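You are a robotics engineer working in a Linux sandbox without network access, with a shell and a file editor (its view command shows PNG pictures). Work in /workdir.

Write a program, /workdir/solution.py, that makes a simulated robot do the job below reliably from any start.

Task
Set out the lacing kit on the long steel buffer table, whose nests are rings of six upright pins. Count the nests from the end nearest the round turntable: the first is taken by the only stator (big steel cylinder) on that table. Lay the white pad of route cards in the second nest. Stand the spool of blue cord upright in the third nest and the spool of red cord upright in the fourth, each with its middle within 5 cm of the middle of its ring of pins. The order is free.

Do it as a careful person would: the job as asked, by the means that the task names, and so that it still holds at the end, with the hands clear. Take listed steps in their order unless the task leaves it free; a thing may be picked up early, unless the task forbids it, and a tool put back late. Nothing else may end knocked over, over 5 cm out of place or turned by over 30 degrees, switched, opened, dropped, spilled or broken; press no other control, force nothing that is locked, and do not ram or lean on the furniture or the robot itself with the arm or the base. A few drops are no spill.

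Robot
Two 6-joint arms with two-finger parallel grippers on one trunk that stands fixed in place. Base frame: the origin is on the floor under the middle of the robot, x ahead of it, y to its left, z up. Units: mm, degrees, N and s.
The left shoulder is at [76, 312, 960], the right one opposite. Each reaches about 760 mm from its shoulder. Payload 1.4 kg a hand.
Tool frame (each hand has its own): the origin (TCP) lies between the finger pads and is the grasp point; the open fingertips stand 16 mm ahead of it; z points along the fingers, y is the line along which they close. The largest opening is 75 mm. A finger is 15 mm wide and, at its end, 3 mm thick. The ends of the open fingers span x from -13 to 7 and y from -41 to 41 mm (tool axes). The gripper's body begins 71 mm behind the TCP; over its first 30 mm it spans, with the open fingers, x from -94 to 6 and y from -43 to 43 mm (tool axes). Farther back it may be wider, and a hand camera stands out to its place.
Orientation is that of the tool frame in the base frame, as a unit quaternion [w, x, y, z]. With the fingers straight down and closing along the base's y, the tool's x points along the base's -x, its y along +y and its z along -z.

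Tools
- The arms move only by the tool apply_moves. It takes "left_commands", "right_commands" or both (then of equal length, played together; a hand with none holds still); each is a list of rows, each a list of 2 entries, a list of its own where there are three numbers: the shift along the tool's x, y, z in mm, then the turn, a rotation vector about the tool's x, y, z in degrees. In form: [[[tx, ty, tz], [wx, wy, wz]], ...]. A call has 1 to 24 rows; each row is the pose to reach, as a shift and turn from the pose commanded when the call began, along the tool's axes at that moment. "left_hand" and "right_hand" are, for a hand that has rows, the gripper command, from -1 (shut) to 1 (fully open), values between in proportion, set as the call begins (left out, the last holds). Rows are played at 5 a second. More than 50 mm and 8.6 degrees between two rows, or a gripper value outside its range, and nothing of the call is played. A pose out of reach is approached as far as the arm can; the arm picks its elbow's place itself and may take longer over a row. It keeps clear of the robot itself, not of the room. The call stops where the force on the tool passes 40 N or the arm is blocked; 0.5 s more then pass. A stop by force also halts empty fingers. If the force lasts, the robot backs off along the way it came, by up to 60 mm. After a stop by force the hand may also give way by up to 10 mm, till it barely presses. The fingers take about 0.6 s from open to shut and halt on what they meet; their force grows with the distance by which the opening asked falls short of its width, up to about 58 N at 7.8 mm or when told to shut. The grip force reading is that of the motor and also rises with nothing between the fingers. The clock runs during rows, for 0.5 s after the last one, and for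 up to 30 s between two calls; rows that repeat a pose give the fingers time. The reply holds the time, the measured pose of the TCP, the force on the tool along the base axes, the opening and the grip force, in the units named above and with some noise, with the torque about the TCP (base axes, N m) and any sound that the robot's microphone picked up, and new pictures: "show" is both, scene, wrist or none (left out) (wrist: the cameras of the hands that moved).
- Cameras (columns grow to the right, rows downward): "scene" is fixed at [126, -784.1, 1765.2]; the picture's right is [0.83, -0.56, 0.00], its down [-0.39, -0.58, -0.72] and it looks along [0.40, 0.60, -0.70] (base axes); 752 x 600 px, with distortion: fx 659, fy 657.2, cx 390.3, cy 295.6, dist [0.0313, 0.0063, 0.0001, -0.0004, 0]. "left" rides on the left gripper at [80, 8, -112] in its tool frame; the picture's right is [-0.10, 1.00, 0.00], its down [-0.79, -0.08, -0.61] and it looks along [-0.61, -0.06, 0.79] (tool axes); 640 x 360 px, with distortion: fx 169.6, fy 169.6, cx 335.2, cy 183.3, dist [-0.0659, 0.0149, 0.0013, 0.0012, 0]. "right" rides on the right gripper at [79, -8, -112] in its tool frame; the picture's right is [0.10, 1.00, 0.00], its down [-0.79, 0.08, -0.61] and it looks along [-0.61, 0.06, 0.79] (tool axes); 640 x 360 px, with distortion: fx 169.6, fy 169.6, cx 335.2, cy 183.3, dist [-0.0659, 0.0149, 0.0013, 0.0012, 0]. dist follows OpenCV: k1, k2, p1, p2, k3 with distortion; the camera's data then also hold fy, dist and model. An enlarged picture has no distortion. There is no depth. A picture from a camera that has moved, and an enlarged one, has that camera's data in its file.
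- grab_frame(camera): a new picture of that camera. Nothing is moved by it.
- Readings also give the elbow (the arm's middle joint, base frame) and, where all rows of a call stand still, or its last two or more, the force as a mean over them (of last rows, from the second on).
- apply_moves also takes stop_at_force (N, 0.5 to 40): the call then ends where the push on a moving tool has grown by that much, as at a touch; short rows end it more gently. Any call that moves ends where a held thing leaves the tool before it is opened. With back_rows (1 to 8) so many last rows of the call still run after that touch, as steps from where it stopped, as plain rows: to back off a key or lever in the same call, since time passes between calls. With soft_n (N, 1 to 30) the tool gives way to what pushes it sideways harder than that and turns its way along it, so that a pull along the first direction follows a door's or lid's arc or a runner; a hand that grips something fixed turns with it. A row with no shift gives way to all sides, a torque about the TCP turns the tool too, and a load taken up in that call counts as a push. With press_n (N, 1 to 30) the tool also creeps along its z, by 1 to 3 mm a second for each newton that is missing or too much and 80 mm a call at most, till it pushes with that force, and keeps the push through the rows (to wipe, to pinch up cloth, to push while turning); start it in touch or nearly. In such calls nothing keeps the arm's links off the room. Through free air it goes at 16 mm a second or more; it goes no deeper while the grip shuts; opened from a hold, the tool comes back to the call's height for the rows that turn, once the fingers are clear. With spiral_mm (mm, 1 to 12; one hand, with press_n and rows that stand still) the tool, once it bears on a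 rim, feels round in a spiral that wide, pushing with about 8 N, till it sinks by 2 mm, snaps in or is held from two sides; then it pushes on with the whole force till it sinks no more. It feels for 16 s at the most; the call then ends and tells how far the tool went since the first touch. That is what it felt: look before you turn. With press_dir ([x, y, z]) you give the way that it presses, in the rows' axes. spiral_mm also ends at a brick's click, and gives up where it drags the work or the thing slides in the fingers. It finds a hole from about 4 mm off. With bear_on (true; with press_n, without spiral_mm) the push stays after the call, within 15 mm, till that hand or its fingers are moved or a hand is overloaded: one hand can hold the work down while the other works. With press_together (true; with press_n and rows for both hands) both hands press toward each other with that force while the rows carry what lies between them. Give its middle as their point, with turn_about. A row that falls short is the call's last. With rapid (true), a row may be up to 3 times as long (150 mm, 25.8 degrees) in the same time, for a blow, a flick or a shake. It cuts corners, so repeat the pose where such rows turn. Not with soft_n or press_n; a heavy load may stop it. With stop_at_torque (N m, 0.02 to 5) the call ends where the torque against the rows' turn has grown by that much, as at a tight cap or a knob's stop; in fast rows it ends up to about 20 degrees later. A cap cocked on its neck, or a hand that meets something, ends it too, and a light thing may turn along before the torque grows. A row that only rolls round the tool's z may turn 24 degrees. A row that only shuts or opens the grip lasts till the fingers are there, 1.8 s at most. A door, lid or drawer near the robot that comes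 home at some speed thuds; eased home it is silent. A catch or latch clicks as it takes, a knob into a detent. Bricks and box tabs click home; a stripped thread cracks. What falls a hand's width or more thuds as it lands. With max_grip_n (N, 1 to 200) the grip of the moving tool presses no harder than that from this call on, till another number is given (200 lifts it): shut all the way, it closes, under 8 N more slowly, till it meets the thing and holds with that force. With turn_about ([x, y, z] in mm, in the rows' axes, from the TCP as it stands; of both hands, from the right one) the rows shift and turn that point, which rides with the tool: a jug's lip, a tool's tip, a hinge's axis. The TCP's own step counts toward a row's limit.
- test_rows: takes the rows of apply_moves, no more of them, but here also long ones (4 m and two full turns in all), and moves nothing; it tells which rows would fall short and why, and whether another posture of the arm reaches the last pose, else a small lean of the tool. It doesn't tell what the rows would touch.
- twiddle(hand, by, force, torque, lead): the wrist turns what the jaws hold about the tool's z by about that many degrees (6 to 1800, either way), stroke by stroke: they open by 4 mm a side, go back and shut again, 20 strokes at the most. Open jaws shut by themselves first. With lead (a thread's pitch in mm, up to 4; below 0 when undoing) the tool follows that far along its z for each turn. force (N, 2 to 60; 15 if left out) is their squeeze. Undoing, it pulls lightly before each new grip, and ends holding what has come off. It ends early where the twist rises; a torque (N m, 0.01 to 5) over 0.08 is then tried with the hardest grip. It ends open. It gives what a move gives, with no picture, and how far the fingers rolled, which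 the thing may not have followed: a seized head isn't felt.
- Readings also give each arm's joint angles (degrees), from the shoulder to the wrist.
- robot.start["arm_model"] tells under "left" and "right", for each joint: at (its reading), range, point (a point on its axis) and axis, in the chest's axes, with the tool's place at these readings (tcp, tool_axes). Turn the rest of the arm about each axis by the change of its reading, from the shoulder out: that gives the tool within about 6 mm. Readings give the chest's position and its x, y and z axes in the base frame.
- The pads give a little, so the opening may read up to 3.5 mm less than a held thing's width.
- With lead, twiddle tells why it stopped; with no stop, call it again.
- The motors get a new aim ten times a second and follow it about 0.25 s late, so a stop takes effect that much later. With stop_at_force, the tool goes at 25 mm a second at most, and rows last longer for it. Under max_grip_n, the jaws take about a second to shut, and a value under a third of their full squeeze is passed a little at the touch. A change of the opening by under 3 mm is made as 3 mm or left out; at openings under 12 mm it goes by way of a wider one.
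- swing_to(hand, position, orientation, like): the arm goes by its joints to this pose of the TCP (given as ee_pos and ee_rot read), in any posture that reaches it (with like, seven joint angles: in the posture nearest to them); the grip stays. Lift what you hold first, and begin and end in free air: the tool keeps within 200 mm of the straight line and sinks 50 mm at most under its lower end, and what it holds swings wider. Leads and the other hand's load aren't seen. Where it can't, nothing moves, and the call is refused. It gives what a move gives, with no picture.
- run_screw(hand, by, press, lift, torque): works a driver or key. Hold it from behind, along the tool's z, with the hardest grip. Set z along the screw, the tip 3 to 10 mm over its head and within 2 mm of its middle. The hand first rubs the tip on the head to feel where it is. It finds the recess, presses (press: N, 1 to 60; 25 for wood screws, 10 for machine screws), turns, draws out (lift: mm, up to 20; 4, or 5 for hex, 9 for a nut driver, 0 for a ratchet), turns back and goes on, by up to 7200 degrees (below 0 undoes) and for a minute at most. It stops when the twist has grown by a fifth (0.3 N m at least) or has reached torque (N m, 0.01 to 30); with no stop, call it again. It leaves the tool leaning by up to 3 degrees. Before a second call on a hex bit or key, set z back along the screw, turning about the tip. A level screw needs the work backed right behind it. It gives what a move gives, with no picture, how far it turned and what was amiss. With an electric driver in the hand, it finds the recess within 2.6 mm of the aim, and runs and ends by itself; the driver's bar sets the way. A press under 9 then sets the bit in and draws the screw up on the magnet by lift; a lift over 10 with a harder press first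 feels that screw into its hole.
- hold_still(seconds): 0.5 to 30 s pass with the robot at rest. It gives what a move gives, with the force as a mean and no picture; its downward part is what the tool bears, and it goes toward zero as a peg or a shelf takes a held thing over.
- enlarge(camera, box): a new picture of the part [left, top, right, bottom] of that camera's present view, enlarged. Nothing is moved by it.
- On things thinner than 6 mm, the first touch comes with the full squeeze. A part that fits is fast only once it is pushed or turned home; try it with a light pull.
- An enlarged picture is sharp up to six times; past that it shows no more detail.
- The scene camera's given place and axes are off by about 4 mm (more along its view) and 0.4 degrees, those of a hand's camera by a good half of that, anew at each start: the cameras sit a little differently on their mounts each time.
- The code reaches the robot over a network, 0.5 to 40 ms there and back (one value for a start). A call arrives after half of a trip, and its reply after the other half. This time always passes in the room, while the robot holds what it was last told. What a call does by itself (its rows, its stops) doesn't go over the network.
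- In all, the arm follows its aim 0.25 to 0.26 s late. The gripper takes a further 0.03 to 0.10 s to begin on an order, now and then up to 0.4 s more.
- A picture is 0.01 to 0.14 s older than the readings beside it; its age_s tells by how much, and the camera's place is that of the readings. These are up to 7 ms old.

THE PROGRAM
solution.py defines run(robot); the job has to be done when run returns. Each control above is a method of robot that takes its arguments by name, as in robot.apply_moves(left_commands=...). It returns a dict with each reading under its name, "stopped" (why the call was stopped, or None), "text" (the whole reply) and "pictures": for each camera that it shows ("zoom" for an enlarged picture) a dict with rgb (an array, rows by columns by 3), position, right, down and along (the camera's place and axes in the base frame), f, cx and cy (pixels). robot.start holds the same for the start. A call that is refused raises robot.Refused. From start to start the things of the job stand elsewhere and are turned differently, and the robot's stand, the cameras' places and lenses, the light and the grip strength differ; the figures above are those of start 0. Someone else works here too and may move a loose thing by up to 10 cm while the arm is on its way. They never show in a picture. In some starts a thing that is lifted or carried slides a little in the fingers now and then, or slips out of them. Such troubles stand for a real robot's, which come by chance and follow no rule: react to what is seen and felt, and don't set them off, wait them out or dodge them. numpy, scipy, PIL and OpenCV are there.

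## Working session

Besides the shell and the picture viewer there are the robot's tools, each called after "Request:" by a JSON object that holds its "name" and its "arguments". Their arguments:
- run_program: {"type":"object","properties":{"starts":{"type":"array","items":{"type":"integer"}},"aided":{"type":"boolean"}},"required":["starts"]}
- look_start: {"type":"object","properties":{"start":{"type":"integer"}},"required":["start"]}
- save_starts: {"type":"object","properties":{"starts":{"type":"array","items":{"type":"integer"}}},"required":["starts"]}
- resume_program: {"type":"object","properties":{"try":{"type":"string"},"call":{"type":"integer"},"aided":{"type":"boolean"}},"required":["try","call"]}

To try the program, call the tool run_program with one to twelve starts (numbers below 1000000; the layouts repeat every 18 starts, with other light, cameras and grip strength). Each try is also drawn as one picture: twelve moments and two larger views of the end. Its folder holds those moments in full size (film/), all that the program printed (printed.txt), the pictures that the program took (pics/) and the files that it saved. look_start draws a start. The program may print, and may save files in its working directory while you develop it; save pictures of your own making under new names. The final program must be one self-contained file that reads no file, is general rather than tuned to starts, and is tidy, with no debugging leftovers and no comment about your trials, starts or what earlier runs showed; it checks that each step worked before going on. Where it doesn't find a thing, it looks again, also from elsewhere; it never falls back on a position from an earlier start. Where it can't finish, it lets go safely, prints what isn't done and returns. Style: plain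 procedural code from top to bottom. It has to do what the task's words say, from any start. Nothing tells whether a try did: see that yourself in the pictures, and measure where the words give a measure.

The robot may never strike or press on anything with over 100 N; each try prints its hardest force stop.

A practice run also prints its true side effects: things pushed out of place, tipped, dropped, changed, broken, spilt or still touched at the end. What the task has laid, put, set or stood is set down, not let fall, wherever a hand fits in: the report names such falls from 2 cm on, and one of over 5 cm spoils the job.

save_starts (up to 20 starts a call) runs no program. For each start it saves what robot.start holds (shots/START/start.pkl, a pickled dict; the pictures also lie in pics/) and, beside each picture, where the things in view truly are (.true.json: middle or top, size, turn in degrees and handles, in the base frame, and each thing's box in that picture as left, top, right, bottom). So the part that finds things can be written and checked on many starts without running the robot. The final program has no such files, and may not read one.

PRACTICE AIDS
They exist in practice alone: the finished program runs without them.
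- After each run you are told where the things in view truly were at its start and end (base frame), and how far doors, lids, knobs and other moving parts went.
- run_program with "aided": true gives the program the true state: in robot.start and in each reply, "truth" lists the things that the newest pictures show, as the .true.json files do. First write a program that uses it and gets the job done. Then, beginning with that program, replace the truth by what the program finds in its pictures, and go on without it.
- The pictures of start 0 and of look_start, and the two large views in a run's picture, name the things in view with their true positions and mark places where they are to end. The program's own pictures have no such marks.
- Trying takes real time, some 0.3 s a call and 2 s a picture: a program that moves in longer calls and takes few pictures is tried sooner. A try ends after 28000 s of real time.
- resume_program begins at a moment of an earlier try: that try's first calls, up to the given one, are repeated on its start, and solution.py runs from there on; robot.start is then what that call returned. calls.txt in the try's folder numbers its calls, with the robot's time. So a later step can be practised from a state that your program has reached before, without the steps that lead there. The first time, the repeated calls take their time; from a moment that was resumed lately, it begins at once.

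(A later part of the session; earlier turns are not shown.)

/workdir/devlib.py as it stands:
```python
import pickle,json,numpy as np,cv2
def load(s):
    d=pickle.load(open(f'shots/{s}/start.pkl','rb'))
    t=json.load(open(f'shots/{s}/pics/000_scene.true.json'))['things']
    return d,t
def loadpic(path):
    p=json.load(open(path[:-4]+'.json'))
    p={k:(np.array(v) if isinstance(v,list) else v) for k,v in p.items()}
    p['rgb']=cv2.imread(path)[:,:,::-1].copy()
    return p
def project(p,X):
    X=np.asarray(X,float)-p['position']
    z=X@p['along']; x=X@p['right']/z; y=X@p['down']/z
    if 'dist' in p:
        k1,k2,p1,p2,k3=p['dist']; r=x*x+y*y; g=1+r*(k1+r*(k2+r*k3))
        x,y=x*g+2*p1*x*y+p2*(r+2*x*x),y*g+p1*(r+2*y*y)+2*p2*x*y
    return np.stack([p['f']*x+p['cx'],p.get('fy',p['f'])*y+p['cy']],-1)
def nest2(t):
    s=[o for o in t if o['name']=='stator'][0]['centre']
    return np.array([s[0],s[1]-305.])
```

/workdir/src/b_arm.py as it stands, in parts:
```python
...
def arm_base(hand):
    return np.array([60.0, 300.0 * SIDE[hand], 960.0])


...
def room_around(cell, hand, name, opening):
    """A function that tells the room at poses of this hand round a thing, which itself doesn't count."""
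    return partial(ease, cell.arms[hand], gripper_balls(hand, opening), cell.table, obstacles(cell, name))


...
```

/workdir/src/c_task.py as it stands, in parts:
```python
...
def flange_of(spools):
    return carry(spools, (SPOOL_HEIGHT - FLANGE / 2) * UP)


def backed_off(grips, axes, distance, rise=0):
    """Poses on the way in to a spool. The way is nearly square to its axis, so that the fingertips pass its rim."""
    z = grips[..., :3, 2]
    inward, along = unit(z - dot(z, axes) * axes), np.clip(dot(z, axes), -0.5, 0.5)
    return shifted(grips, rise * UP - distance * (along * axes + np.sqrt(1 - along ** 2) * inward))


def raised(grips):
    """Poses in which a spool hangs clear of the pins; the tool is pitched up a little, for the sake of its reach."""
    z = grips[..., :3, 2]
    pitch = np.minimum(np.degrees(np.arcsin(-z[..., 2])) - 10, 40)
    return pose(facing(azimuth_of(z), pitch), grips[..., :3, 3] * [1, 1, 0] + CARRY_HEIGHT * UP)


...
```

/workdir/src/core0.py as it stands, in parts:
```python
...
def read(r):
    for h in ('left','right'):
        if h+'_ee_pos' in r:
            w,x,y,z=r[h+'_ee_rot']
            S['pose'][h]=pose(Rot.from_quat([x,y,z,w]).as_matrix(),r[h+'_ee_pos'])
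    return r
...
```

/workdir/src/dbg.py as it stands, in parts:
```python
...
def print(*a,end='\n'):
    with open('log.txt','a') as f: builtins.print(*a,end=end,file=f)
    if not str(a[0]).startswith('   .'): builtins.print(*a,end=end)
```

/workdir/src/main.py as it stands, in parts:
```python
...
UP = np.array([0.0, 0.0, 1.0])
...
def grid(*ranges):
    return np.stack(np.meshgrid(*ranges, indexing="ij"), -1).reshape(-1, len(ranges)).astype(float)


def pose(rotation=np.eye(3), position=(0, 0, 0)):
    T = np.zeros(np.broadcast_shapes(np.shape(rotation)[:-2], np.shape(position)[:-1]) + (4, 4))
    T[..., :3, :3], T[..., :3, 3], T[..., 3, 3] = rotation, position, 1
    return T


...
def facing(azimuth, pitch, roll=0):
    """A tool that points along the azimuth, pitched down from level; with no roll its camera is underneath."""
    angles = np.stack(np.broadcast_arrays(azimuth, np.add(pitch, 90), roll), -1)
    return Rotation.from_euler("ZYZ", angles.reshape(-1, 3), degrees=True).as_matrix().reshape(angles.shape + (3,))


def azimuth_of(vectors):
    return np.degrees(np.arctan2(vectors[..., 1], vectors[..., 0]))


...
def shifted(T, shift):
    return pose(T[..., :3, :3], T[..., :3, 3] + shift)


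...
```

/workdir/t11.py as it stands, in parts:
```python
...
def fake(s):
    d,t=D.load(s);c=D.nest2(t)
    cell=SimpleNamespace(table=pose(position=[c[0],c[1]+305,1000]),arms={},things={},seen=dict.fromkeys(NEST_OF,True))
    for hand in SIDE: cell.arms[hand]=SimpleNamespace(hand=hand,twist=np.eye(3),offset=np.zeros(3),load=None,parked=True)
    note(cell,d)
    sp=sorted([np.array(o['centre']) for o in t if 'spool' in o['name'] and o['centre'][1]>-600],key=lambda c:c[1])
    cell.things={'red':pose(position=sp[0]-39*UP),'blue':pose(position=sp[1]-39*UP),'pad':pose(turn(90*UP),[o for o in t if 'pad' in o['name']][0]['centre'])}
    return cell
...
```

View /workdir/pics/a.png

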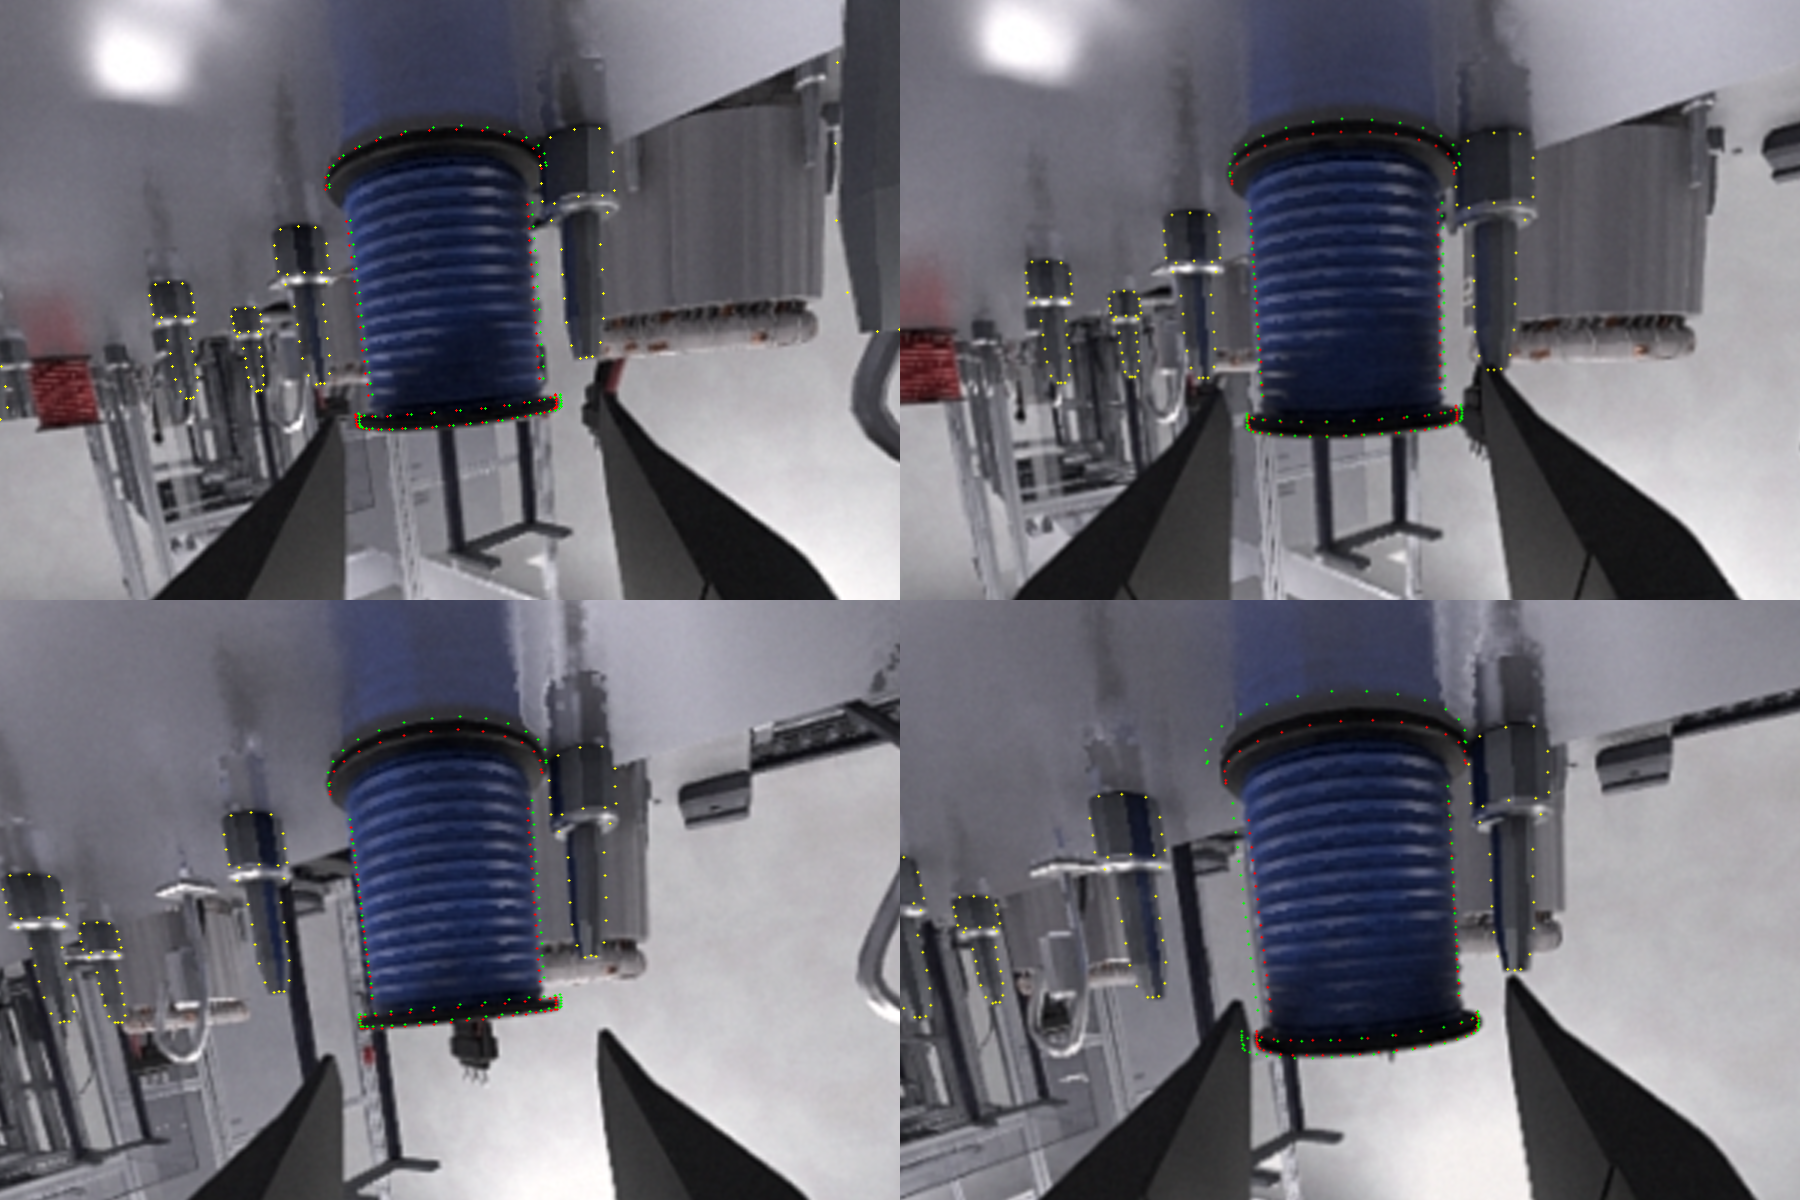

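```bash
cd /workdir; cat > t20.py <<'E'
exec(open('off.py').read())
import t11
for s,col in ((0,'blue'),(14,'blue'),(4,'red'),(8,'red'),(13,'red'),(13,'blue')):
    cell=t11.fake(s);S=cell.things[col];hand='left' if col=='blue' else 'right'
    ra=room_around(cell,hand,col,75);out=[]
    for d,xo in ((28,9.8),(20,7),(14,5),(9,3),(28,4),(20,3),(14,2),(20,0)):
        g=grid(range(-84,85,3),range(10,70,3));az=azimuth_of(S[:3,3]-arm_base(hand))+g[:,0]
        G=pose(facing(az,g[:,1]),flange_of(S))@pose(position=[xo,0,d-16])
        r=np.min([ra(G)]+[ra(backed_off(G,UP,b)) for b in (10,20,30,40,50,62)]+[ra(backed_off(G,UP,70,45)),ra(shifted(G,30*UP)),ra(raised(G))],0)
        i=r.argmax();out.append(f"d{d}/{xo}: {r[i]:.1f} az{az[i]:.0f} p{g[i,1]:.0f}")
    print(s,col,S[:3,3],' | '.join(out))
E
OMP_NUM_THREADS=1 python t20.py
```

```text
0 blue [ 626.   90. 1000.] d28/9.8: 2.0 az-47 p28 | d20/7: 5.6 az7 p28 | d14/5: 11.3 az7 p28 | d9/3: 14.4 az7 p28 | d28/4: 7.8 az-47 p28 | d20/3: 6.0 az-44 p28 | d14/2: 11.0 az7 p28 | d20/0: 8.1 az-44 p28
14 blue [ 630.   89. 1000.] d28/9.8: 3.9 az-47 p28 | d20/7: 5.9 az-44 p28 | d14/5: 7.6 az7 p28 | d9/3: 12.6 az7 p28 | d28/4: 7.9 az-44 p28 | d20/3: 8.8 az-44 p28 | d14/2: 7.7 az7 p28 | d20/0: 10.8 az-44 p28
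4 red [ 598. -143. 1000.] d28/9.8: 8.1 az-8 p34 | d20/7: 11.0 az-8 p34 | d14/5: 13.4 az-8 p34 | d9/3: 15.5 az37 p37 | d28/4: 12.8 az-5 p31 | d20/3: 14.5 az-8 p37 | d14/2: 16.2 az-8 p34 | d20/0: 17.2 az-8 p37
8 red [ 458. -220. 1000.] d28/9.8: 10.4 az17 p31 | d20/7: 13.4 az17 p31 | d14/5: 16.1 az17 p31 | d9/3: 17.5 az17 p31 | d28/4: 16.2 az17 p31 | d20/3: 17.4 az17 p31 | d14/2: 19.0 az17 p31 | d20/0: 20.4 az17 p31
13 red [ 701. -153. 1000.] d28/9.8: 4.1 az19 p22 | d20/7: 8.9 az22 p22 | d14/5: 9.2 az-11 p19 | d9/3: 12.7 az-11 p19 | d28/4: 5.6 az-2 p19 | d20/3: 9.1 az-5 p19 | d14/2: 12.0 az-8 p19 | d20/0: 10.4 az-5 p19
13 blue [ 640.   84. 1000.] d28/9.8: 20.9 az-38 p28 | d20/7: 27.1 az-35 p28 | d14/5: 31.0 az-35 p28 | d9/3: 32.1 az-35 p28 | d28/4: 22.1 az-32 p28 | d20/3: 24.6 az-35 p28 | d14/2: 30.7 az-35 p28 | d20/0: 26.1 az-35 p25
```

```bash
cd /workdir; ls; wc -l src/*.py; cp -r src src_bak3; cat build.sh
```

```text
build.sh
devlib.py
hv.pkl
mkres.py
mont.py
o1.txt
o2.txt
off.py
pics
runs
shots
solution.py
src
src_bak1
src_bak2
start0
t1.py
t10.py
t11.py
t12.py
t13.py
t14.py
t15.py
t16.py
t17.py
t18.py
t19.py
t2.py
t20.py
t3.py
t4.py
t5.py
t6.py
t7.py
t8.py
t9.py
tables.pkl
   545 src/a_base.py
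   339 src/b_arm.py
   479 src/c_task.py
    59 src/core0.py
    60 src/dbg.py
    31 src/e1.py
    62 src/e2.py
    61 src/e3.py
    18 src/e4.py
    20 src/e5.py
    18 src/e6.py
   163 src/k1.py
  1363 src/main.py
   286 src/v1.py
    37 src/v2.py
  3541 total
#!/bin/sh
cd /workdir; cat src/a_base.py src/b_arm.py src/c_task.py > src/main.py
if [ "$1" = final ]; then cp src/main.py solution.py; else cat src/main.py src/dbg.py > solution.py; fi
```

```bash
cd /workdir; cat src/a_base.py
```

```text
"""Sets out the lacing kit on the buffer table: red spool to nest 4, blue spool to nest 3, pad to nest 2.

The table is found by its rings of pins. The same pins tell, in each picture of a hand camera, where that
hand truly is. Poses are 4 x 4 matrices; lengths are in mm and angles in degrees.
"""
from functools import partial
from types import SimpleNamespace

import cv2
import numpy as np
from scipy.spatial.transform import Rotation

UP = np.array([0.0, 0.0, 1.0])

# The table's frame has its origin on the top, in the middle of nest 1; the other nests follow along -y.
TABLE_Z, TABLE_HALF, NEST_PITCH = 1000.0, 134.0, 305.0
RING = np.array([[116.7, 21.1], [79.3, -87.6], [-30.5, -114.1], [-93.2, -72.7], [-118.4, 4.3], [-59.3, 102.7],
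                 [50.1, 107.9]])
PIN_HEIGHT = 60.0
PIN_SIDES = [(10.2, 4), (10.2, 9), (10.2, 14), (5.7, 28), (5.7, 35), (5.7, 42), (5.5, 49), (4.4, 56)]
PIN_ARCS = [(10.2, 0, [-40, 0, 40]), (10.2, 17, [-40, 0, 40]), (10.2, 18, [-125, 125]), (3.6, 60, [0, 150, 210])]
STATOR_RADIUS, STATOR_BODY, STATOR_TOP, WINDING_RADIUS = 107.5, 167.0, 205.0, 89.0

# A spool's frame has its origin in the middle of its foot, the pad's in its very middle with x along its length.
SPOOL_RADIUS, SPOOL_HEIGHT, CORD_RADIUS, FLANGE = 35.0, 78.0, 30.0, 4.0
SPOOL_MIDDLE = UP * SPOOL_HEIGHT / 2
PAD_HALF = np.array([74.0, 52.5, 4.75])
NEST_OF = {"red": 4, "blue": 3, "pad": 2}
NAMES = {"red": "red spool", "blue": "blue spool", "pad": "pad"}

SIDE = {"left": 1, "right": -1}
WRIST = np.array([-44.4, 0.0, -166.2])
UPPER_ARM, FOREARM, FOREARM_SET, WRIST_LINK = 264.0, 252.3, 13.76, 74.0
JOINT_LOW = np.array([-140, -88, FOREARM_SET + 10, -88, -88, -118])
JOINT_HIGH = np.array([140, 118, 175, 88, 88, 118])
FULL_OPENING, FULL_GRIP = 75.0, 200.0


# ---------------------------------------------------------------- Geometry

def dot(a, b):
    return (a * b).sum(-1, keepdims=True)


def size(vectors):
    return np.linalg.norm(vectors, axis=-1)


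def unit(vectors):
    return vectors / (size(vectors)[..., None] + 1e-9)


def grid(*ranges):
    return np.stack(np.meshgrid(*ranges, indexing="ij"), -1).reshape(-1, len(ranges)).astype(float)


def pose(rotation=np.eye(3), position=(0, 0, 0)):
    T = np.zeros(np.broadcast_shapes(np.shape(rotation)[:-2], np.shape(position)[:-1]) + (4, 4))
    T[..., :3, :3], T[..., :3, 3], T[..., 3, 3] = rotation, position, 1
    return T


def turn(degrees):
    degrees = np.array(degrees, float)
    return Rotation.from_rotvec(degrees.reshape(-1, 3), degrees=True).as_matrix().reshape(degrees.shape + (3,))


def facing(azimuth, pitch, roll=0):
    """A tool that points along the azimuth, pitched down from level; with no roll its camera is underneath."""
    angles = np.stack(np.broadcast_arrays(azimuth, np.add(pitch, 90), roll), -1)
    return Rotation.from_euler("ZYZ", angles.reshape(-1, 3), degrees=True).as_matrix().reshape(angles.shape + (3,))


def azimuth_of(vectors):
    return np.degrees(np.arctan2(vectors[..., 1], vectors[..., 0]))


def tilt_of(T):
    return np.degrees(np.arccos(np.clip(T[..., 2, 2], -1, 1)))


def carry(T, points):
    """Points given in the frame T, in the frame that T is given in. Many frames give one set of points each."""
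    points = np.asarray(points, float) @ np.swapaxes(T[..., :3, :3], -1, -2)
    return points + (T[..., None, :3, 3] if points.ndim == T.ndim else T[..., :3, 3])


def local(T, points):
    return carry(np.linalg.inv(T), points)


def difference(A, B):
    """The shift and the turn, along the base's axes, that lead from the poses A to the poses B."""
    R = B[..., :3, :3] @ np.swapaxes(A[..., :3, :3], -1, -2)
    spin = Rotation.from_matrix(R.reshape(-1, 3, 3)).as_rotvec(degrees=True).reshape(R.shape[:-1])
    return np.concatenate([B[..., :3, 3] - A[..., :3, 3], spin], -1)


def moved(T, step):
    return pose(turn(step[..., 3:]) @ T[..., :3, :3], T[..., :3, 3] + step[..., :3])


def shifted(T, shift):
    return pose(T[..., :3, :3], T[..., :3, 3] + shift)


def nudged(T, step, pivot):
    """T turned by step[3:] about the pivot, then shifted by step[:3]."""
    R = turn(step[3:])
    return pose(R, pivot - R @ pivot + step[:3]) @ T


def swing(a, b):
    """The least turn that takes the direction a to the direction b."""
    return np.degrees(np.arccos(np.clip(dot(a, b), -1, 1))) * unit(np.cross(a, b))


def between(A, B, count):
    shares = np.arange(1, count + 1)[:, None] / count
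    return moved(A[..., None, :, :], difference(A, B)[..., None, :] * shares)


def circle(radius, z, count):
    a = np.arange(count) * 2 * np.pi / count
    return np.column_stack([radius * np.cos(a), radius * np.sin(a), np.full(count, z)])


def nest(number):
    return np.array([0, NEST_PITCH * (1 - number), 0])


def pins(nests):
    return np.array([nest(number) + [x, y, 0] for number in nests for x, y in RING])


# ---------------------------------------------------------------- Pictures and outlines

def camera_pose(picture):
    return pose(np.column_stack([picture["right"], picture["down"], picture["along"]]), picture["position"])


def as_view(picture, camera):
    return SimpleNamespace(rgb=np.asarray(picture["rgb"], np.float32), pose=camera, eye=camera[:3, 3],
                           focal=np.array([picture["f"], picture.get("fy", picture["f"])]),
                           centre=np.array([picture["cx"], picture["cy"]]), dist=picture.get("dist", np.zeros(5)))


def project(view, points):
    ray = (points - view.eye) @ view.pose[:3, :3]
    depth = np.maximum(ray[..., 2], 1e-3)
    x, y = np.clip(ray[..., 0] / depth, -9, 9), np.clip(ray[..., 1] / depth, -9, 9)
    k1, k2, p1, p2, k3 = view.dist
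    r = x * x + y * y
    gain = 1 + r * (k1 + r * (k2 + r * k3))
    pixels = np.stack([x * gain + 2 * p1 * x * y + p2 * (r + 2 * x * x),
                       y * gain + 2 * p2 * x * y + p1 * (r + 2 * y * y)], -1) * view.focal + view.centre
    pixels[(ray[..., 2] < 10) | (r > 5)] = -1000
    return pixels


def in_frame(view, pixels, margin=2):
    return np.all((pixels > margin) & (pixels < np.array(view.rgb.shape[1::-1]) - 1 - margin), -1)


def sample(image, pixels):
    flat = np.asarray(pixels, np.float32).reshape(-1, 2)
    padded = np.vstack([flat, np.zeros((-len(flat) % 1024, 2), np.float32)]).reshape(-1, 1024, 2)
    values = cv2.remap(image, padded, None, cv2.INTER_LINEAR).reshape(-1, *image.shape[2:])
    return values[:len(flat)].reshape(pixels.shape[:-1] + image.shape[2:])


def blur(image, sigma):
    return cv2.GaussianBlur(image, (0, 0), sigma)


def lightness(view):
    return np.log(blur(view.rgb.mean(2), 1.5) + 10)


def gradient(image):
    sharp = blur(image, 0.8) - blur(image, 3.2)
    return np.dstack([cv2.Sobel(sharp, cv2.CV_32F, 1, 0), cv2.Sobel(sharp, cv2.CV_32F, 0, 1)]) / 8


def grey_gradient(view):
    return gradient(np.log(view.rgb.mean(2) + 40)) / 0.02


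def edge_field(grad):
    """Per pixel: how clear an edge is there (0 to 1), as a vector at twice the angle of its normal."""
    gx, gy = grad[..., 0], grad[..., 1]
    return np.dstack([gx * gx - gy * gy, 2 * gx * gy]) / (gx * gx + gy * gy + 1)[..., None]


def normals(view, points, tangents):
    pixels = project(view, points)
    along = unit(project(view, points + tangents) - pixels)
    return pixels, np.stack([along[..., 1], -along[..., 0]], -1)


def edge_match(field, pixels, normal):
    value = sample(field, pixels)
    nx, ny = normal[..., 0], normal[..., 1]
    return value[..., 0] * (nx * nx - ny * ny) + value[..., 1] * 2 * nx * ny


def joined(parts):
    return np.vstack([points for points, _ in parts]), np.vstack([tangents for _, tangents in parts])


def round_outline(centre, eye, sides, arcs):
    """Points and tangents on the outline of an upright round thing as seen from eye.
    sides: (radius, height); arcs: (radius, height, angles from the side that faces the eye)."""
    to_eye = (eye - centre)[:2]
    front = np.arctan2(to_eye[1], to_eye[0])
    points, tangents = [], []
    for radius, z in sides:
        for sign in (-1, 1):
            a = front + sign * np.arccos(radius / max(size(to_eye), radius))
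            points.append([radius * np.cos(a), radius * np.sin(a), z])
            tangents.append([0, 0, sign])
    for radius, z, angles in arcs:
        for a in front + np.radians(angles):
            points.append([radius * np.cos(a), radius * np.sin(a), z])
            tangents.append([-np.sin(a), np.cos(a), 0])
    return centre + np.array(points), np.array(tangents, float)


def search_outline(view, field, outline, T, pivot, sigma, blurs, count=3000, keep=40):
    """Poses near T, best first, at which the outline covers the most edges; a coarse-to-fine random search.
    sigma is how far each of the six freedoms (shift, and turn about the pivot) is expected to be off."""
    points, tangents = outline(local(T, view.eye))
    points = carry(T, points)
    pixels, normal = normals(view, points, tangents @ T[:3, :3].T)
    shown = in_frame(view, pixels, -2 * blurs[0])
    if shown.sum() < 12:
        return [T]
    rng = np.random.default_rng(0)
    points, pixels, normal, sigma = points[shown], pixels[shown], normal[shown], np.array(sigma, float)
    slope = np.hstack([dot(project(view, carry(nudged(np.eye(4), 0.01 * step, pivot), points)) - pixels, normal)
                       for step in np.diag(sigma)]).clip(-1, 1) / 0.01
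    steps, spread = np.zeros((1, 6)), np.eye(6)
    for width in blurs:
        steps = steps[np.arange(count) % len(steps)]
        steps[keep:] += rng.standard_normal((count - keep, 6)) @ spread.T
        some = rng.permutation(len(points))[:250]
        tried = carry(pose(turn(steps[:, 3:] * sigma[3:]), pivot + steps[:, :3] * sigma[:3]), (points[some] - pivot)[None])
        score = edge_match(blur(field, width), project(view, tried), normal[some]).mean(1) - 0.002 * size(steps) ** 2
        metric = slope.T @ slope / len(slope) / width ** 2 + np.eye(6)
        kept = []
        for i in np.argsort(-score)[:10 * keep]:
            apart = steps[kept] - steps[i]
            if len(kept) < keep and np.all(dot(apart @ metric, apart) > 0.7):
                kept.append(i)
        steps, spread = steps[kept], 0.5 * np.linalg.cholesky(np.linalg.inv(metric))
    return [nudged(T, step * sigma, pivot) for step in steps]


def outline_misses(view, points, target, normal, T):
    return dot(project(view, carry(T, points)) - target, normal)[:, 0]


def fit_outline(view, grad, outline, T, pivot, sigma, reaches, signed=False):
    """The pose near T at which the outline lies on the picture's edges, which are sought within each of the
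    reaches (pixels) in turn; and for each point of the outline how well an edge bears it out (0 to 1)."""
    step, sigma, start = np.zeros(6), np.array(sigma, float), T
    for reach in reaches:
        points, tangents = outline(local(T, view.eye))
        pixels, normal = normals(view, carry(T, points), tangents @ T[:3, :3].T)
        offsets = np.linspace(-1.5, 1.5, 49) * (reach + 1)
        values = sample(grad, pixels[:, None] + offsets[:, None] * normal[:, None])
        across = dot(values, normal[:, None])[..., 0]
        across = np.maximum(across, 0) if signed else np.abs(across)
        peak = (across >= np.roll(across, 1, 1)) & (across > np.roll(across, -1, 1))
        clear = peak * (across ** 2 / (size(values) ** 2 + 1)) ** 2
        best = (clear * across ** 0.3 * np.exp(-0.5 * (offsets / reach) ** 2))[:, 1:-1].argmax(1) + 1
        weight = clear[np.arange(len(best)), best] * in_frame(view, pixels)
        misses = partial(outline_misses, view, points, pixels + offsets[best, None] * normal, normal)
        for _ in range(3):
            miss = misses(nudged(start, step, pivot))
            slope = np.column_stack([misses(nudged(start, step + 0.01 * e, pivot)) - miss for e in np.eye(6)]) / 0.01
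            w = weight * (np.abs(slope).max(1) < 500) / (1 + (2 * miss / reach) ** 2) / (2 * reach) ** 2
            step = step - np.linalg.solve(slope.T @ (slope * w[:, None]) + np.diag(sigma ** -2),
                                          slope.T @ (w * miss) + step / sigma ** 2)
        T = nudged(start, step, pivot)
    return T, weight * np.exp(-0.5 * (misses(T) / reaches[-1]) ** 2)


def hidden_by(view, T, balls):
    """The pixels that are covered by these balls, given in the frame T."""
    mask = np.zeros(view.rgb.shape[:2], np.uint8)
    directions = unit(np.random.default_rng(0).standard_normal((60, 3)))
    for ball in balls:
        pixels = project(view, carry(T, ball[:3] + ball[3] * directions))
        if pixels.min() > -1000:
            cv2.fillConvexPoly(mask, cv2.convexHull(pixels.astype(np.int32)), 1)
    return cv2.morphologyEx(mask, cv2.MORPH_CLOSE, np.ones((15, 15))) > 0


# ---------------------------------------------------------------- Finding the table

def pins_outline(feet, eye):
    return joined([round_outline(foot, eye, PIN_SIDES, PIN_ARCS) for foot in feet])


def in_sight(feet, eye):
    """Which of these pins are near the eye and not hidden by the stator."""
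    line = (feet - eye)[..., :2]
    nearest = eye[..., :2] + line * np.clip(-dot(line, eye[..., :2]) / dot(line, line), 0, 1)
    return (size(nearest) > STATOR_RADIUS + 3) & (size(feet - eye) < 480)


def table_outline(eye):
    """The pins in sight, the stator, and the table's front edge."""
    feet = pins(range(1, 6))
    feet = feet[in_sight(feet, eye)]
    stator = round_outline(np.zeros(3), eye, [(STATOR_RADIUS, z) for z in range(65, 165, 8)],
                           [(STATOR_RADIUS, STATOR_BODY, range(-60, 61, 6))])
    edge = grid([-TABLE_HALF], eye[1] + np.arange(-300, 301, 12), [0])
    return joined([round_outline(foot, eye, PIN_SIDES, PIN_ARCS) for foot in feet]
                  + [stator, (edge, np.tile([0, 1, 0], (len(edge), 1)))])


def pin_likeness(view, field, feet):
    """How much the picture looks as if a lone pin stood at each of these places."""
    side = unit(np.cross(UP, view.eye - feet))
    busy, soft = blur(size(field), 1.5), blur(field, 1.0)
    _, normal = normals(view, feet + 30 * UP, UP)
    total = 0
    for radius, z in PIN_SIDES[::2] + PIN_SIDES[-1:]:
        for sign in (-1, 1):
            total += edge_match(soft, project(view, feet + sign * radius * side + z * UP), normal)
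            total -= sample(busy, project(view, feet + sign * (radius + 14) * side + z * UP))
    return np.maximum(total / 10, 0).astype(np.float32)


def stator_likeness(view, field, T):
    """How much the picture looks as if a stator stood at T: a steel cylinder under a pale ring of winding."""
    eye = local(T, view.eye)
    points, tangents = round_outline(np.zeros(3), eye, [(STATOR_RADIUS, z) for z in range(40, 165, 15)],
                                     [(STATOR_RADIUS, STATOR_BODY, range(-85, 90, 5))])
    edges = edge_match(blur(field, 1.2), *normals(view, carry(T, points), tangents @ T[:3, :3].T)).mean()
    light, ring = lightness(view), circle(WINDING_RADIUS, STATOR_TOP - 13, 60)
    across = 19 * unit(np.cross(np.cross(UP, ring), ring - eye))
    middle, *flanks = (project(view, carry(T, ring + k * across)) for k in (0, -1, 1))
    contrast = sum(np.tanh((sample(light, middle) - sample(light, flank)) / 0.3) * in_frame(view, flank)
                   for flank in flanks)
    return edges + (contrast * in_frame(view, middle)).mean() / 2


def find_table(view):
    """The table's frame in a view of the scene, or None. The row of pin rings is found first, then the
    ring that holds the stator."""
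    grad = grey_gradient(view)
    field = edge_field(grad)
    step, xs, ys = 3.0, np.arange(100, 1050, 3.0), np.arange(-1300, 1100, 3.0)
    likeness = pin_likeness(view, field, grid(xs, ys, [TABLE_Z])).reshape(len(xs), len(ys))
    likeness = blur(cv2.dilate(likeness, np.ones((2, 2))), 0.8).T.copy()
    origins = grid(np.arange(330, 800, step), np.arange(0, NEST_PITCH, step), [TABLE_Z])
    guesses = []
    for yaw in np.arange(-20, 20.1, 0.5):
        spots = origins[:, None] + pins(range(5)) @ turn(yaw * UP).T
        score = sample(likeness, (spots[..., :2] - [xs[0], ys[0]]) / step).sum(1)
        guesses.append((score.max(), pose(turn(yaw * UP), origins[score.argmax()])))
    T = max(guesses, key=lambda guess: guess[0])[1]

    feet, sigma = pins(range(-2, 7)), [8, 8, 8, 0.4, 0.4, 0.6]
    seen = sample(likeness, (carry(T, feet)[:, :2] - [xs[0], ys[0]]) / step).reshape(-1, len(RING))
    clearest = pins(np.argsort(-np.median(seen, 1))[:3] - 2)
    outline, pivot = partial(pins_outline, clearest), carry(T, clearest).mean(0)
    T = search_outline(view, field, outline, T, pivot, sigma, [2, 1.5, 1, 0.7, 0.7], 1500, 20)[0]
    T, _ = fit_outline(view, grad, outline, T, pivot, sigma, [1.5, 1, 0.7])

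    _, support = fit_outline(view, grad, partial(pins_outline, feet), T, pivot, np.full(6, 1e-3), [0.7])
    shown = in_frame(view, project(view, carry(T, feet + 30 * UP)), 12)
    per_pin = support.reshape(len(feet), -1).mean(1)
    evidence = ((per_pin - 0.6 * np.percentile(per_pin[shown], 85)) * shown).reshape(-1, len(RING)).sum(1)
    firsts = [T @ pose(position=nest(number)) for number in range(-2, 4)]
    T = firsts[np.argmax([stator_likeness(view, field, first) + 0.3 * evidence[i + 1:].sum()
                          for i, first in enumerate(firsts)])]
    T, support = fit_outline(view, grad, partial(pins_outline, pins(range(2, 6))), T, carry(T, nest(3)), sigma,
                             [1.5, 1, 0.7])
    return T if support.sum() > 100 else None


def fit_table(view, grad, table, pivot, sigma):
    """Where the table appears to be in a hand camera's view, near where it should be, or None."""
    found = search_outline(view, edge_field(grad), table_outline, table, pivot, sigma, [8, 6, 4, 3, 2, 1.5, 1, 1])
    fits = [fit_outline(view, grad, table_outline, T, pivot, sigma, [2, 1.5, 1]) for T in found[:3]]
    T, support = max(fits, key=lambda fit: fit[1].sum())
    return T if support.sum() > 65 else None


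# ---------------------------------------------------------------- Finding the spools and the pad

def cord_colour(view, colour):
    """Per pixel: how clearly it has the colour of this cord (0 to 1)."""
    rgb = blur(view.rgb, 0.7)
    rgb = rgb / np.median((rgb[::4, ::4] + 1) / (rgb[::4, ::4, 1:2] + 1), (0, 1))
    own, rest = (rgb[..., 0], rgb[..., 2]) if colour == "red" else (rgb[..., 2], rgb[..., 0])
    return np.clip(((own - np.maximum(rgb[..., 1], rest)) / (own + 15) - 0.17) / 0.15, 0, 1)


def other_end(spools):
    return spools @ pose(turn([180, 0, 0]), SPOOL_HEIGHT * UP)


def cord_cover(view, cord, T):
    """Roughly, how well the patch of cord colour in the picture is that of a spool at each of the poses T."""
    T = np.where(local(T, view.eye)[:, 2:, None] < SPOOL_MIDDLE[2], other_end(T), T)
    eye = local(T, view.eye)
    top = np.clip(72 - 8 * (eye[:, 2:] - SPOOL_HEIGHT) / size(eye[:, None, :2]), 15, 72)
    inside = grid([CORD_RADIUS], [-55, -20, 20, 55], [0.1, 0.5, 0.9])
    around = np.vstack([grid([36], [-90, 90], [15, 35, 55]), grid([28], [-40, 0, 40], [SPOOL_HEIGHT]),
                        grid([34], [-40, 0, 40], [2])])
    cover = 0
    for weight, spots, z in ((1, inside, 6 + inside[:, 2] * (top - 6)), (-1.5, around, around[:, 2])):
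        a = np.radians(azimuth_of(eye)[:, None] + spots[:, 1])
        points = np.stack(np.broadcast_arrays(spots[:, 0] * np.cos(a), spots[:, 0] * np.sin(a), z), -1)
        cover += weight * sample(cord, project(view, carry(T, points))).mean(1)
    return cover


def cord_overlap(view, cord, T):
    """How far the cord of a spool at the pose T and the patch of cord colour about it coincide (up to 1)."""
    def paint(mask, points, value):
        return cv2.fillConvexPoly(mask, cv2.convexHull(project(view, carry(T, points)).round().astype(np.int32)), value)

    ends, height = (FLANGE, SPOOL_HEIGHT - FLANGE), local(T, view.eye)[2]
    mask = paint(np.zeros(cord.shape, np.uint8), np.vstack([circle(CORD_RADIUS, z, 24) for z in ends]), 1)
    reach = np.sqrt(mask.sum())
    about = cv2.distanceTransform(1 - mask, cv2.DIST_L2, 3) < reach
    if not ends[0] < height < ends[1]:
        paint(mask, circle(SPOOL_RADIUS, np.clip(height, *ends), 24), 0)
    return (cord * mask).sum() / (np.maximum(cord ** 2 * about, mask).sum() + 20)


def spool_outline(eye):
    """The outline of a spool, seen from above its middle."""
    slope = (eye[2] - SPOOL_HEIGHT) / size(eye[:2])
    sides = [(CORD_RADIUS - 0.3, z) for z in np.linspace(12, max(68 - 18 * max(slope, 0), 13), 16)]
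    sides += [(SPOOL_RADIUS, z) for z in (2, 75, 76, 77)]
    arcs = [(SPOOL_RADIUS, 0, range(-84, 85, 12)), (SPOOL_RADIUS, SPOOL_HEIGHT - FLANGE, range(-84, 85, 12)),
            (SPOOL_RADIUS, SPOOL_HEIGHT, range(96, 265, 8) if slope > 0 else range(-84, 85, 8))]
    return round_outline(np.zeros(3), eye, sides, arcs)


def fit_spool(view, grad, cord, T, pivot, sigma):
    """The spool's pose near T that suits the picture best, and how well it does by outline and colour (up to 2)."""
    flip = other_end if local(T, view.eye)[2] < SPOOL_MIDDLE[2] else np.array
    found = search_outline(view, edge_field(grad), spool_outline, flip(T), pivot, sigma, [3, 2, 1.5, 1, 0.7], 600, 12)
    fits = [fit_outline(view, grad, spool_outline, guess, pivot, sigma, [1.5, 1]) for guess in (*found[:3], flip(T))]
    return max(((flip(T), support.mean() + cord_overlap(view, cord, T)) for T, support in fits), key=lambda fit: fit[1])


def resting_spools(places, azimuth, tilt):
    """Poses of a spool that rests on the table with its middle over these places, tilted toward the azimuth."""
    height = SPOOL_RADIUS * np.sin(np.radians(tilt)) + SPOOL_MIDDLE[2] * np.cos(np.radians(tilt))
    return pose(facing(azimuth, tilt - 90), places * [1, 1, 0] + (TABLE_Z + height) * UP) @ pose(position=-SPOOL_MIDDLE)


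def find_spool(view, table, colour):
    """The pose of the spool of this colour where it is seen on the table, upright, lying or leaning, or None."""
    cord, grad = cord_colour(view, colour), grey_gradient(view)
    places = table @ pose(position=grid(np.arange(-135, 136, 3), np.arange(-1300, 0, 3), [0]))
    cover = cord_cover(view, cord, places)
    if cover.max() < 0.05:
        return None
    foot = np.median(places[cover > cover.max() - 0.03, :3, 3], 0)
    best, score = fit_spool(view, grad, cord, pose(position=foot), foot, [5, 5, 1, 0.01, 0.01, 0.01])
    if score > 1.25:
        return best

    places, flat, free = foot + grid(range(-80, 81, 5), range(-80, 81, 5), [0]), [1, 0.01, 0.01, 10], [3, 8, 8, 10]
    for tilt, azimuths, sigma, doubt in ((90, range(0, 180, 15), flat, 0.05), (65, range(0, 360, 20), free, 0.13),
                                         (20, range(0, 360, 60), free, 0.15)):
        spools = np.array([resting_spools(places, azimuth, tilt) for azimuth in azimuths])
        cover = np.array([cord_cover(view, cord, T) for T in spools])
        for i in np.argsort(-cover.max(1))[:3]:
            T = spools[i, cover[i].argmax()]
            T, fit = fit_spool(view, grad, cord, T, carry(T, SPOOL_MIDDLE), [5, 5, *sigma])
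            if fit - doubt > score and tilt_of(T) > 10:
                best, score = T, fit - doubt
    return best if score > 0.8 else None


def pad_rim(count):
    """Points round the pad's edge, and the outward direction at each."""
    points, outward = [], []
    for out in np.array([[1, 0, 0], [0, 1, 0], [-1, 0, 0], [0, -1, 0]]):
        points += [(out + share * np.cross(UP, out)) * PAD_HALF for share in np.linspace(-0.88, 0.88, count)]
        outward += [out] * count
    return np.array(points), np.array(outward, float)


def pad_silhouette(eye, count):
    rim, outward = pad_rim(count)
    eye = eye[..., None, :]
    return rim - np.sign(dot(eye - rim, outward) * eye[..., 2:]) * PAD_HALF * UP, np.cross(UP, outward)


def pad_outline(eye):
    """The pad's silhouette, and the other edges of the sides that face the eye."""
    points, tangents = pad_silhouette(eye, 20)
    near = points[:, 2] * eye[2] < 0
    return joined([(points, tangents), (points[near] * [1, 1, -1], tangents[near])])


def pad_likeness(view, field, T):
    """How much the picture looks as if the pad lay at each of the poses T: pale, plain and with sharp edges."""
    points, tangents = pad_silhouette(local(T, view.eye), 5)
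    rim, outward = pad_rim(5)
    light = lightness(view)
    pixels, normal = normals(view, carry(T, points), tangents @ np.swapaxes(T[:, :3, :3], 1, 2))
    inside = sample(light, project(view, carry(T, (0.7 * rim + PAD_HALF * UP)[None])))
    outside = sample(light, project(view, carry(T, points + 10 * outward)))
    likeness = edge_match(blur(field, 2), pixels, normal) + 0.3 * np.tanh((inside - outside) / 0.2)
    return (likeness * in_frame(view, pixels)).mean(1) - 0.5 * inside.std(1)


def fit_pad(view, grad, T, sigma):
    T = search_outline(view, edge_field(grad), pad_outline, T, T[:3, 3], sigma, [3, 2, 1.5, 1, 0.7], 1000, 15)[0]
    T, support = fit_outline(view, grad, pad_outline, T, T[:3, 3], sigma, [1.5, 1])
    return T, support.mean()


def find_pad(view, table, xs, ys, z):
    """The pad's pose where it is seen lying flat at this height with its middle among these places, or None."""
    grad = grey_gradient(view)
    field = edge_field(grad)
    places = grid(xs, ys, [z + PAD_HALF[2]])
    tries = []
    for yaw in range(0, 180, 6):
        T = table @ pose(turn(yaw * UP), places)
        likeness = pad_likeness(view, field, T)
        tries.append((likeness.max(), T[likeness.argmax()]))
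    fits = [fit_pad(view, grad, T, [8, 8, 0.4, 0.3, 0.3, 5]) for _, T in sorted(tries, key=lambda entry: -entry[0])[:3]]
    T, support = max(fits, key=lambda fit: fit[1])
    return T if support > 0.42 and pad_likeness(view, field, T[None])[0] > 0.6 else None


def finger_outline(eye):
    """The inner edges of the fully open fingers, in the tool frame."""
    edges = np.array([[0.75 * z - 17, sign * FULL_OPENING / 2, z] for sign in (-1, 1) for z in range(12, -28, -2)])
    return edges, np.tile([0.6, 0, 0.8], (len(edges), 1))
```

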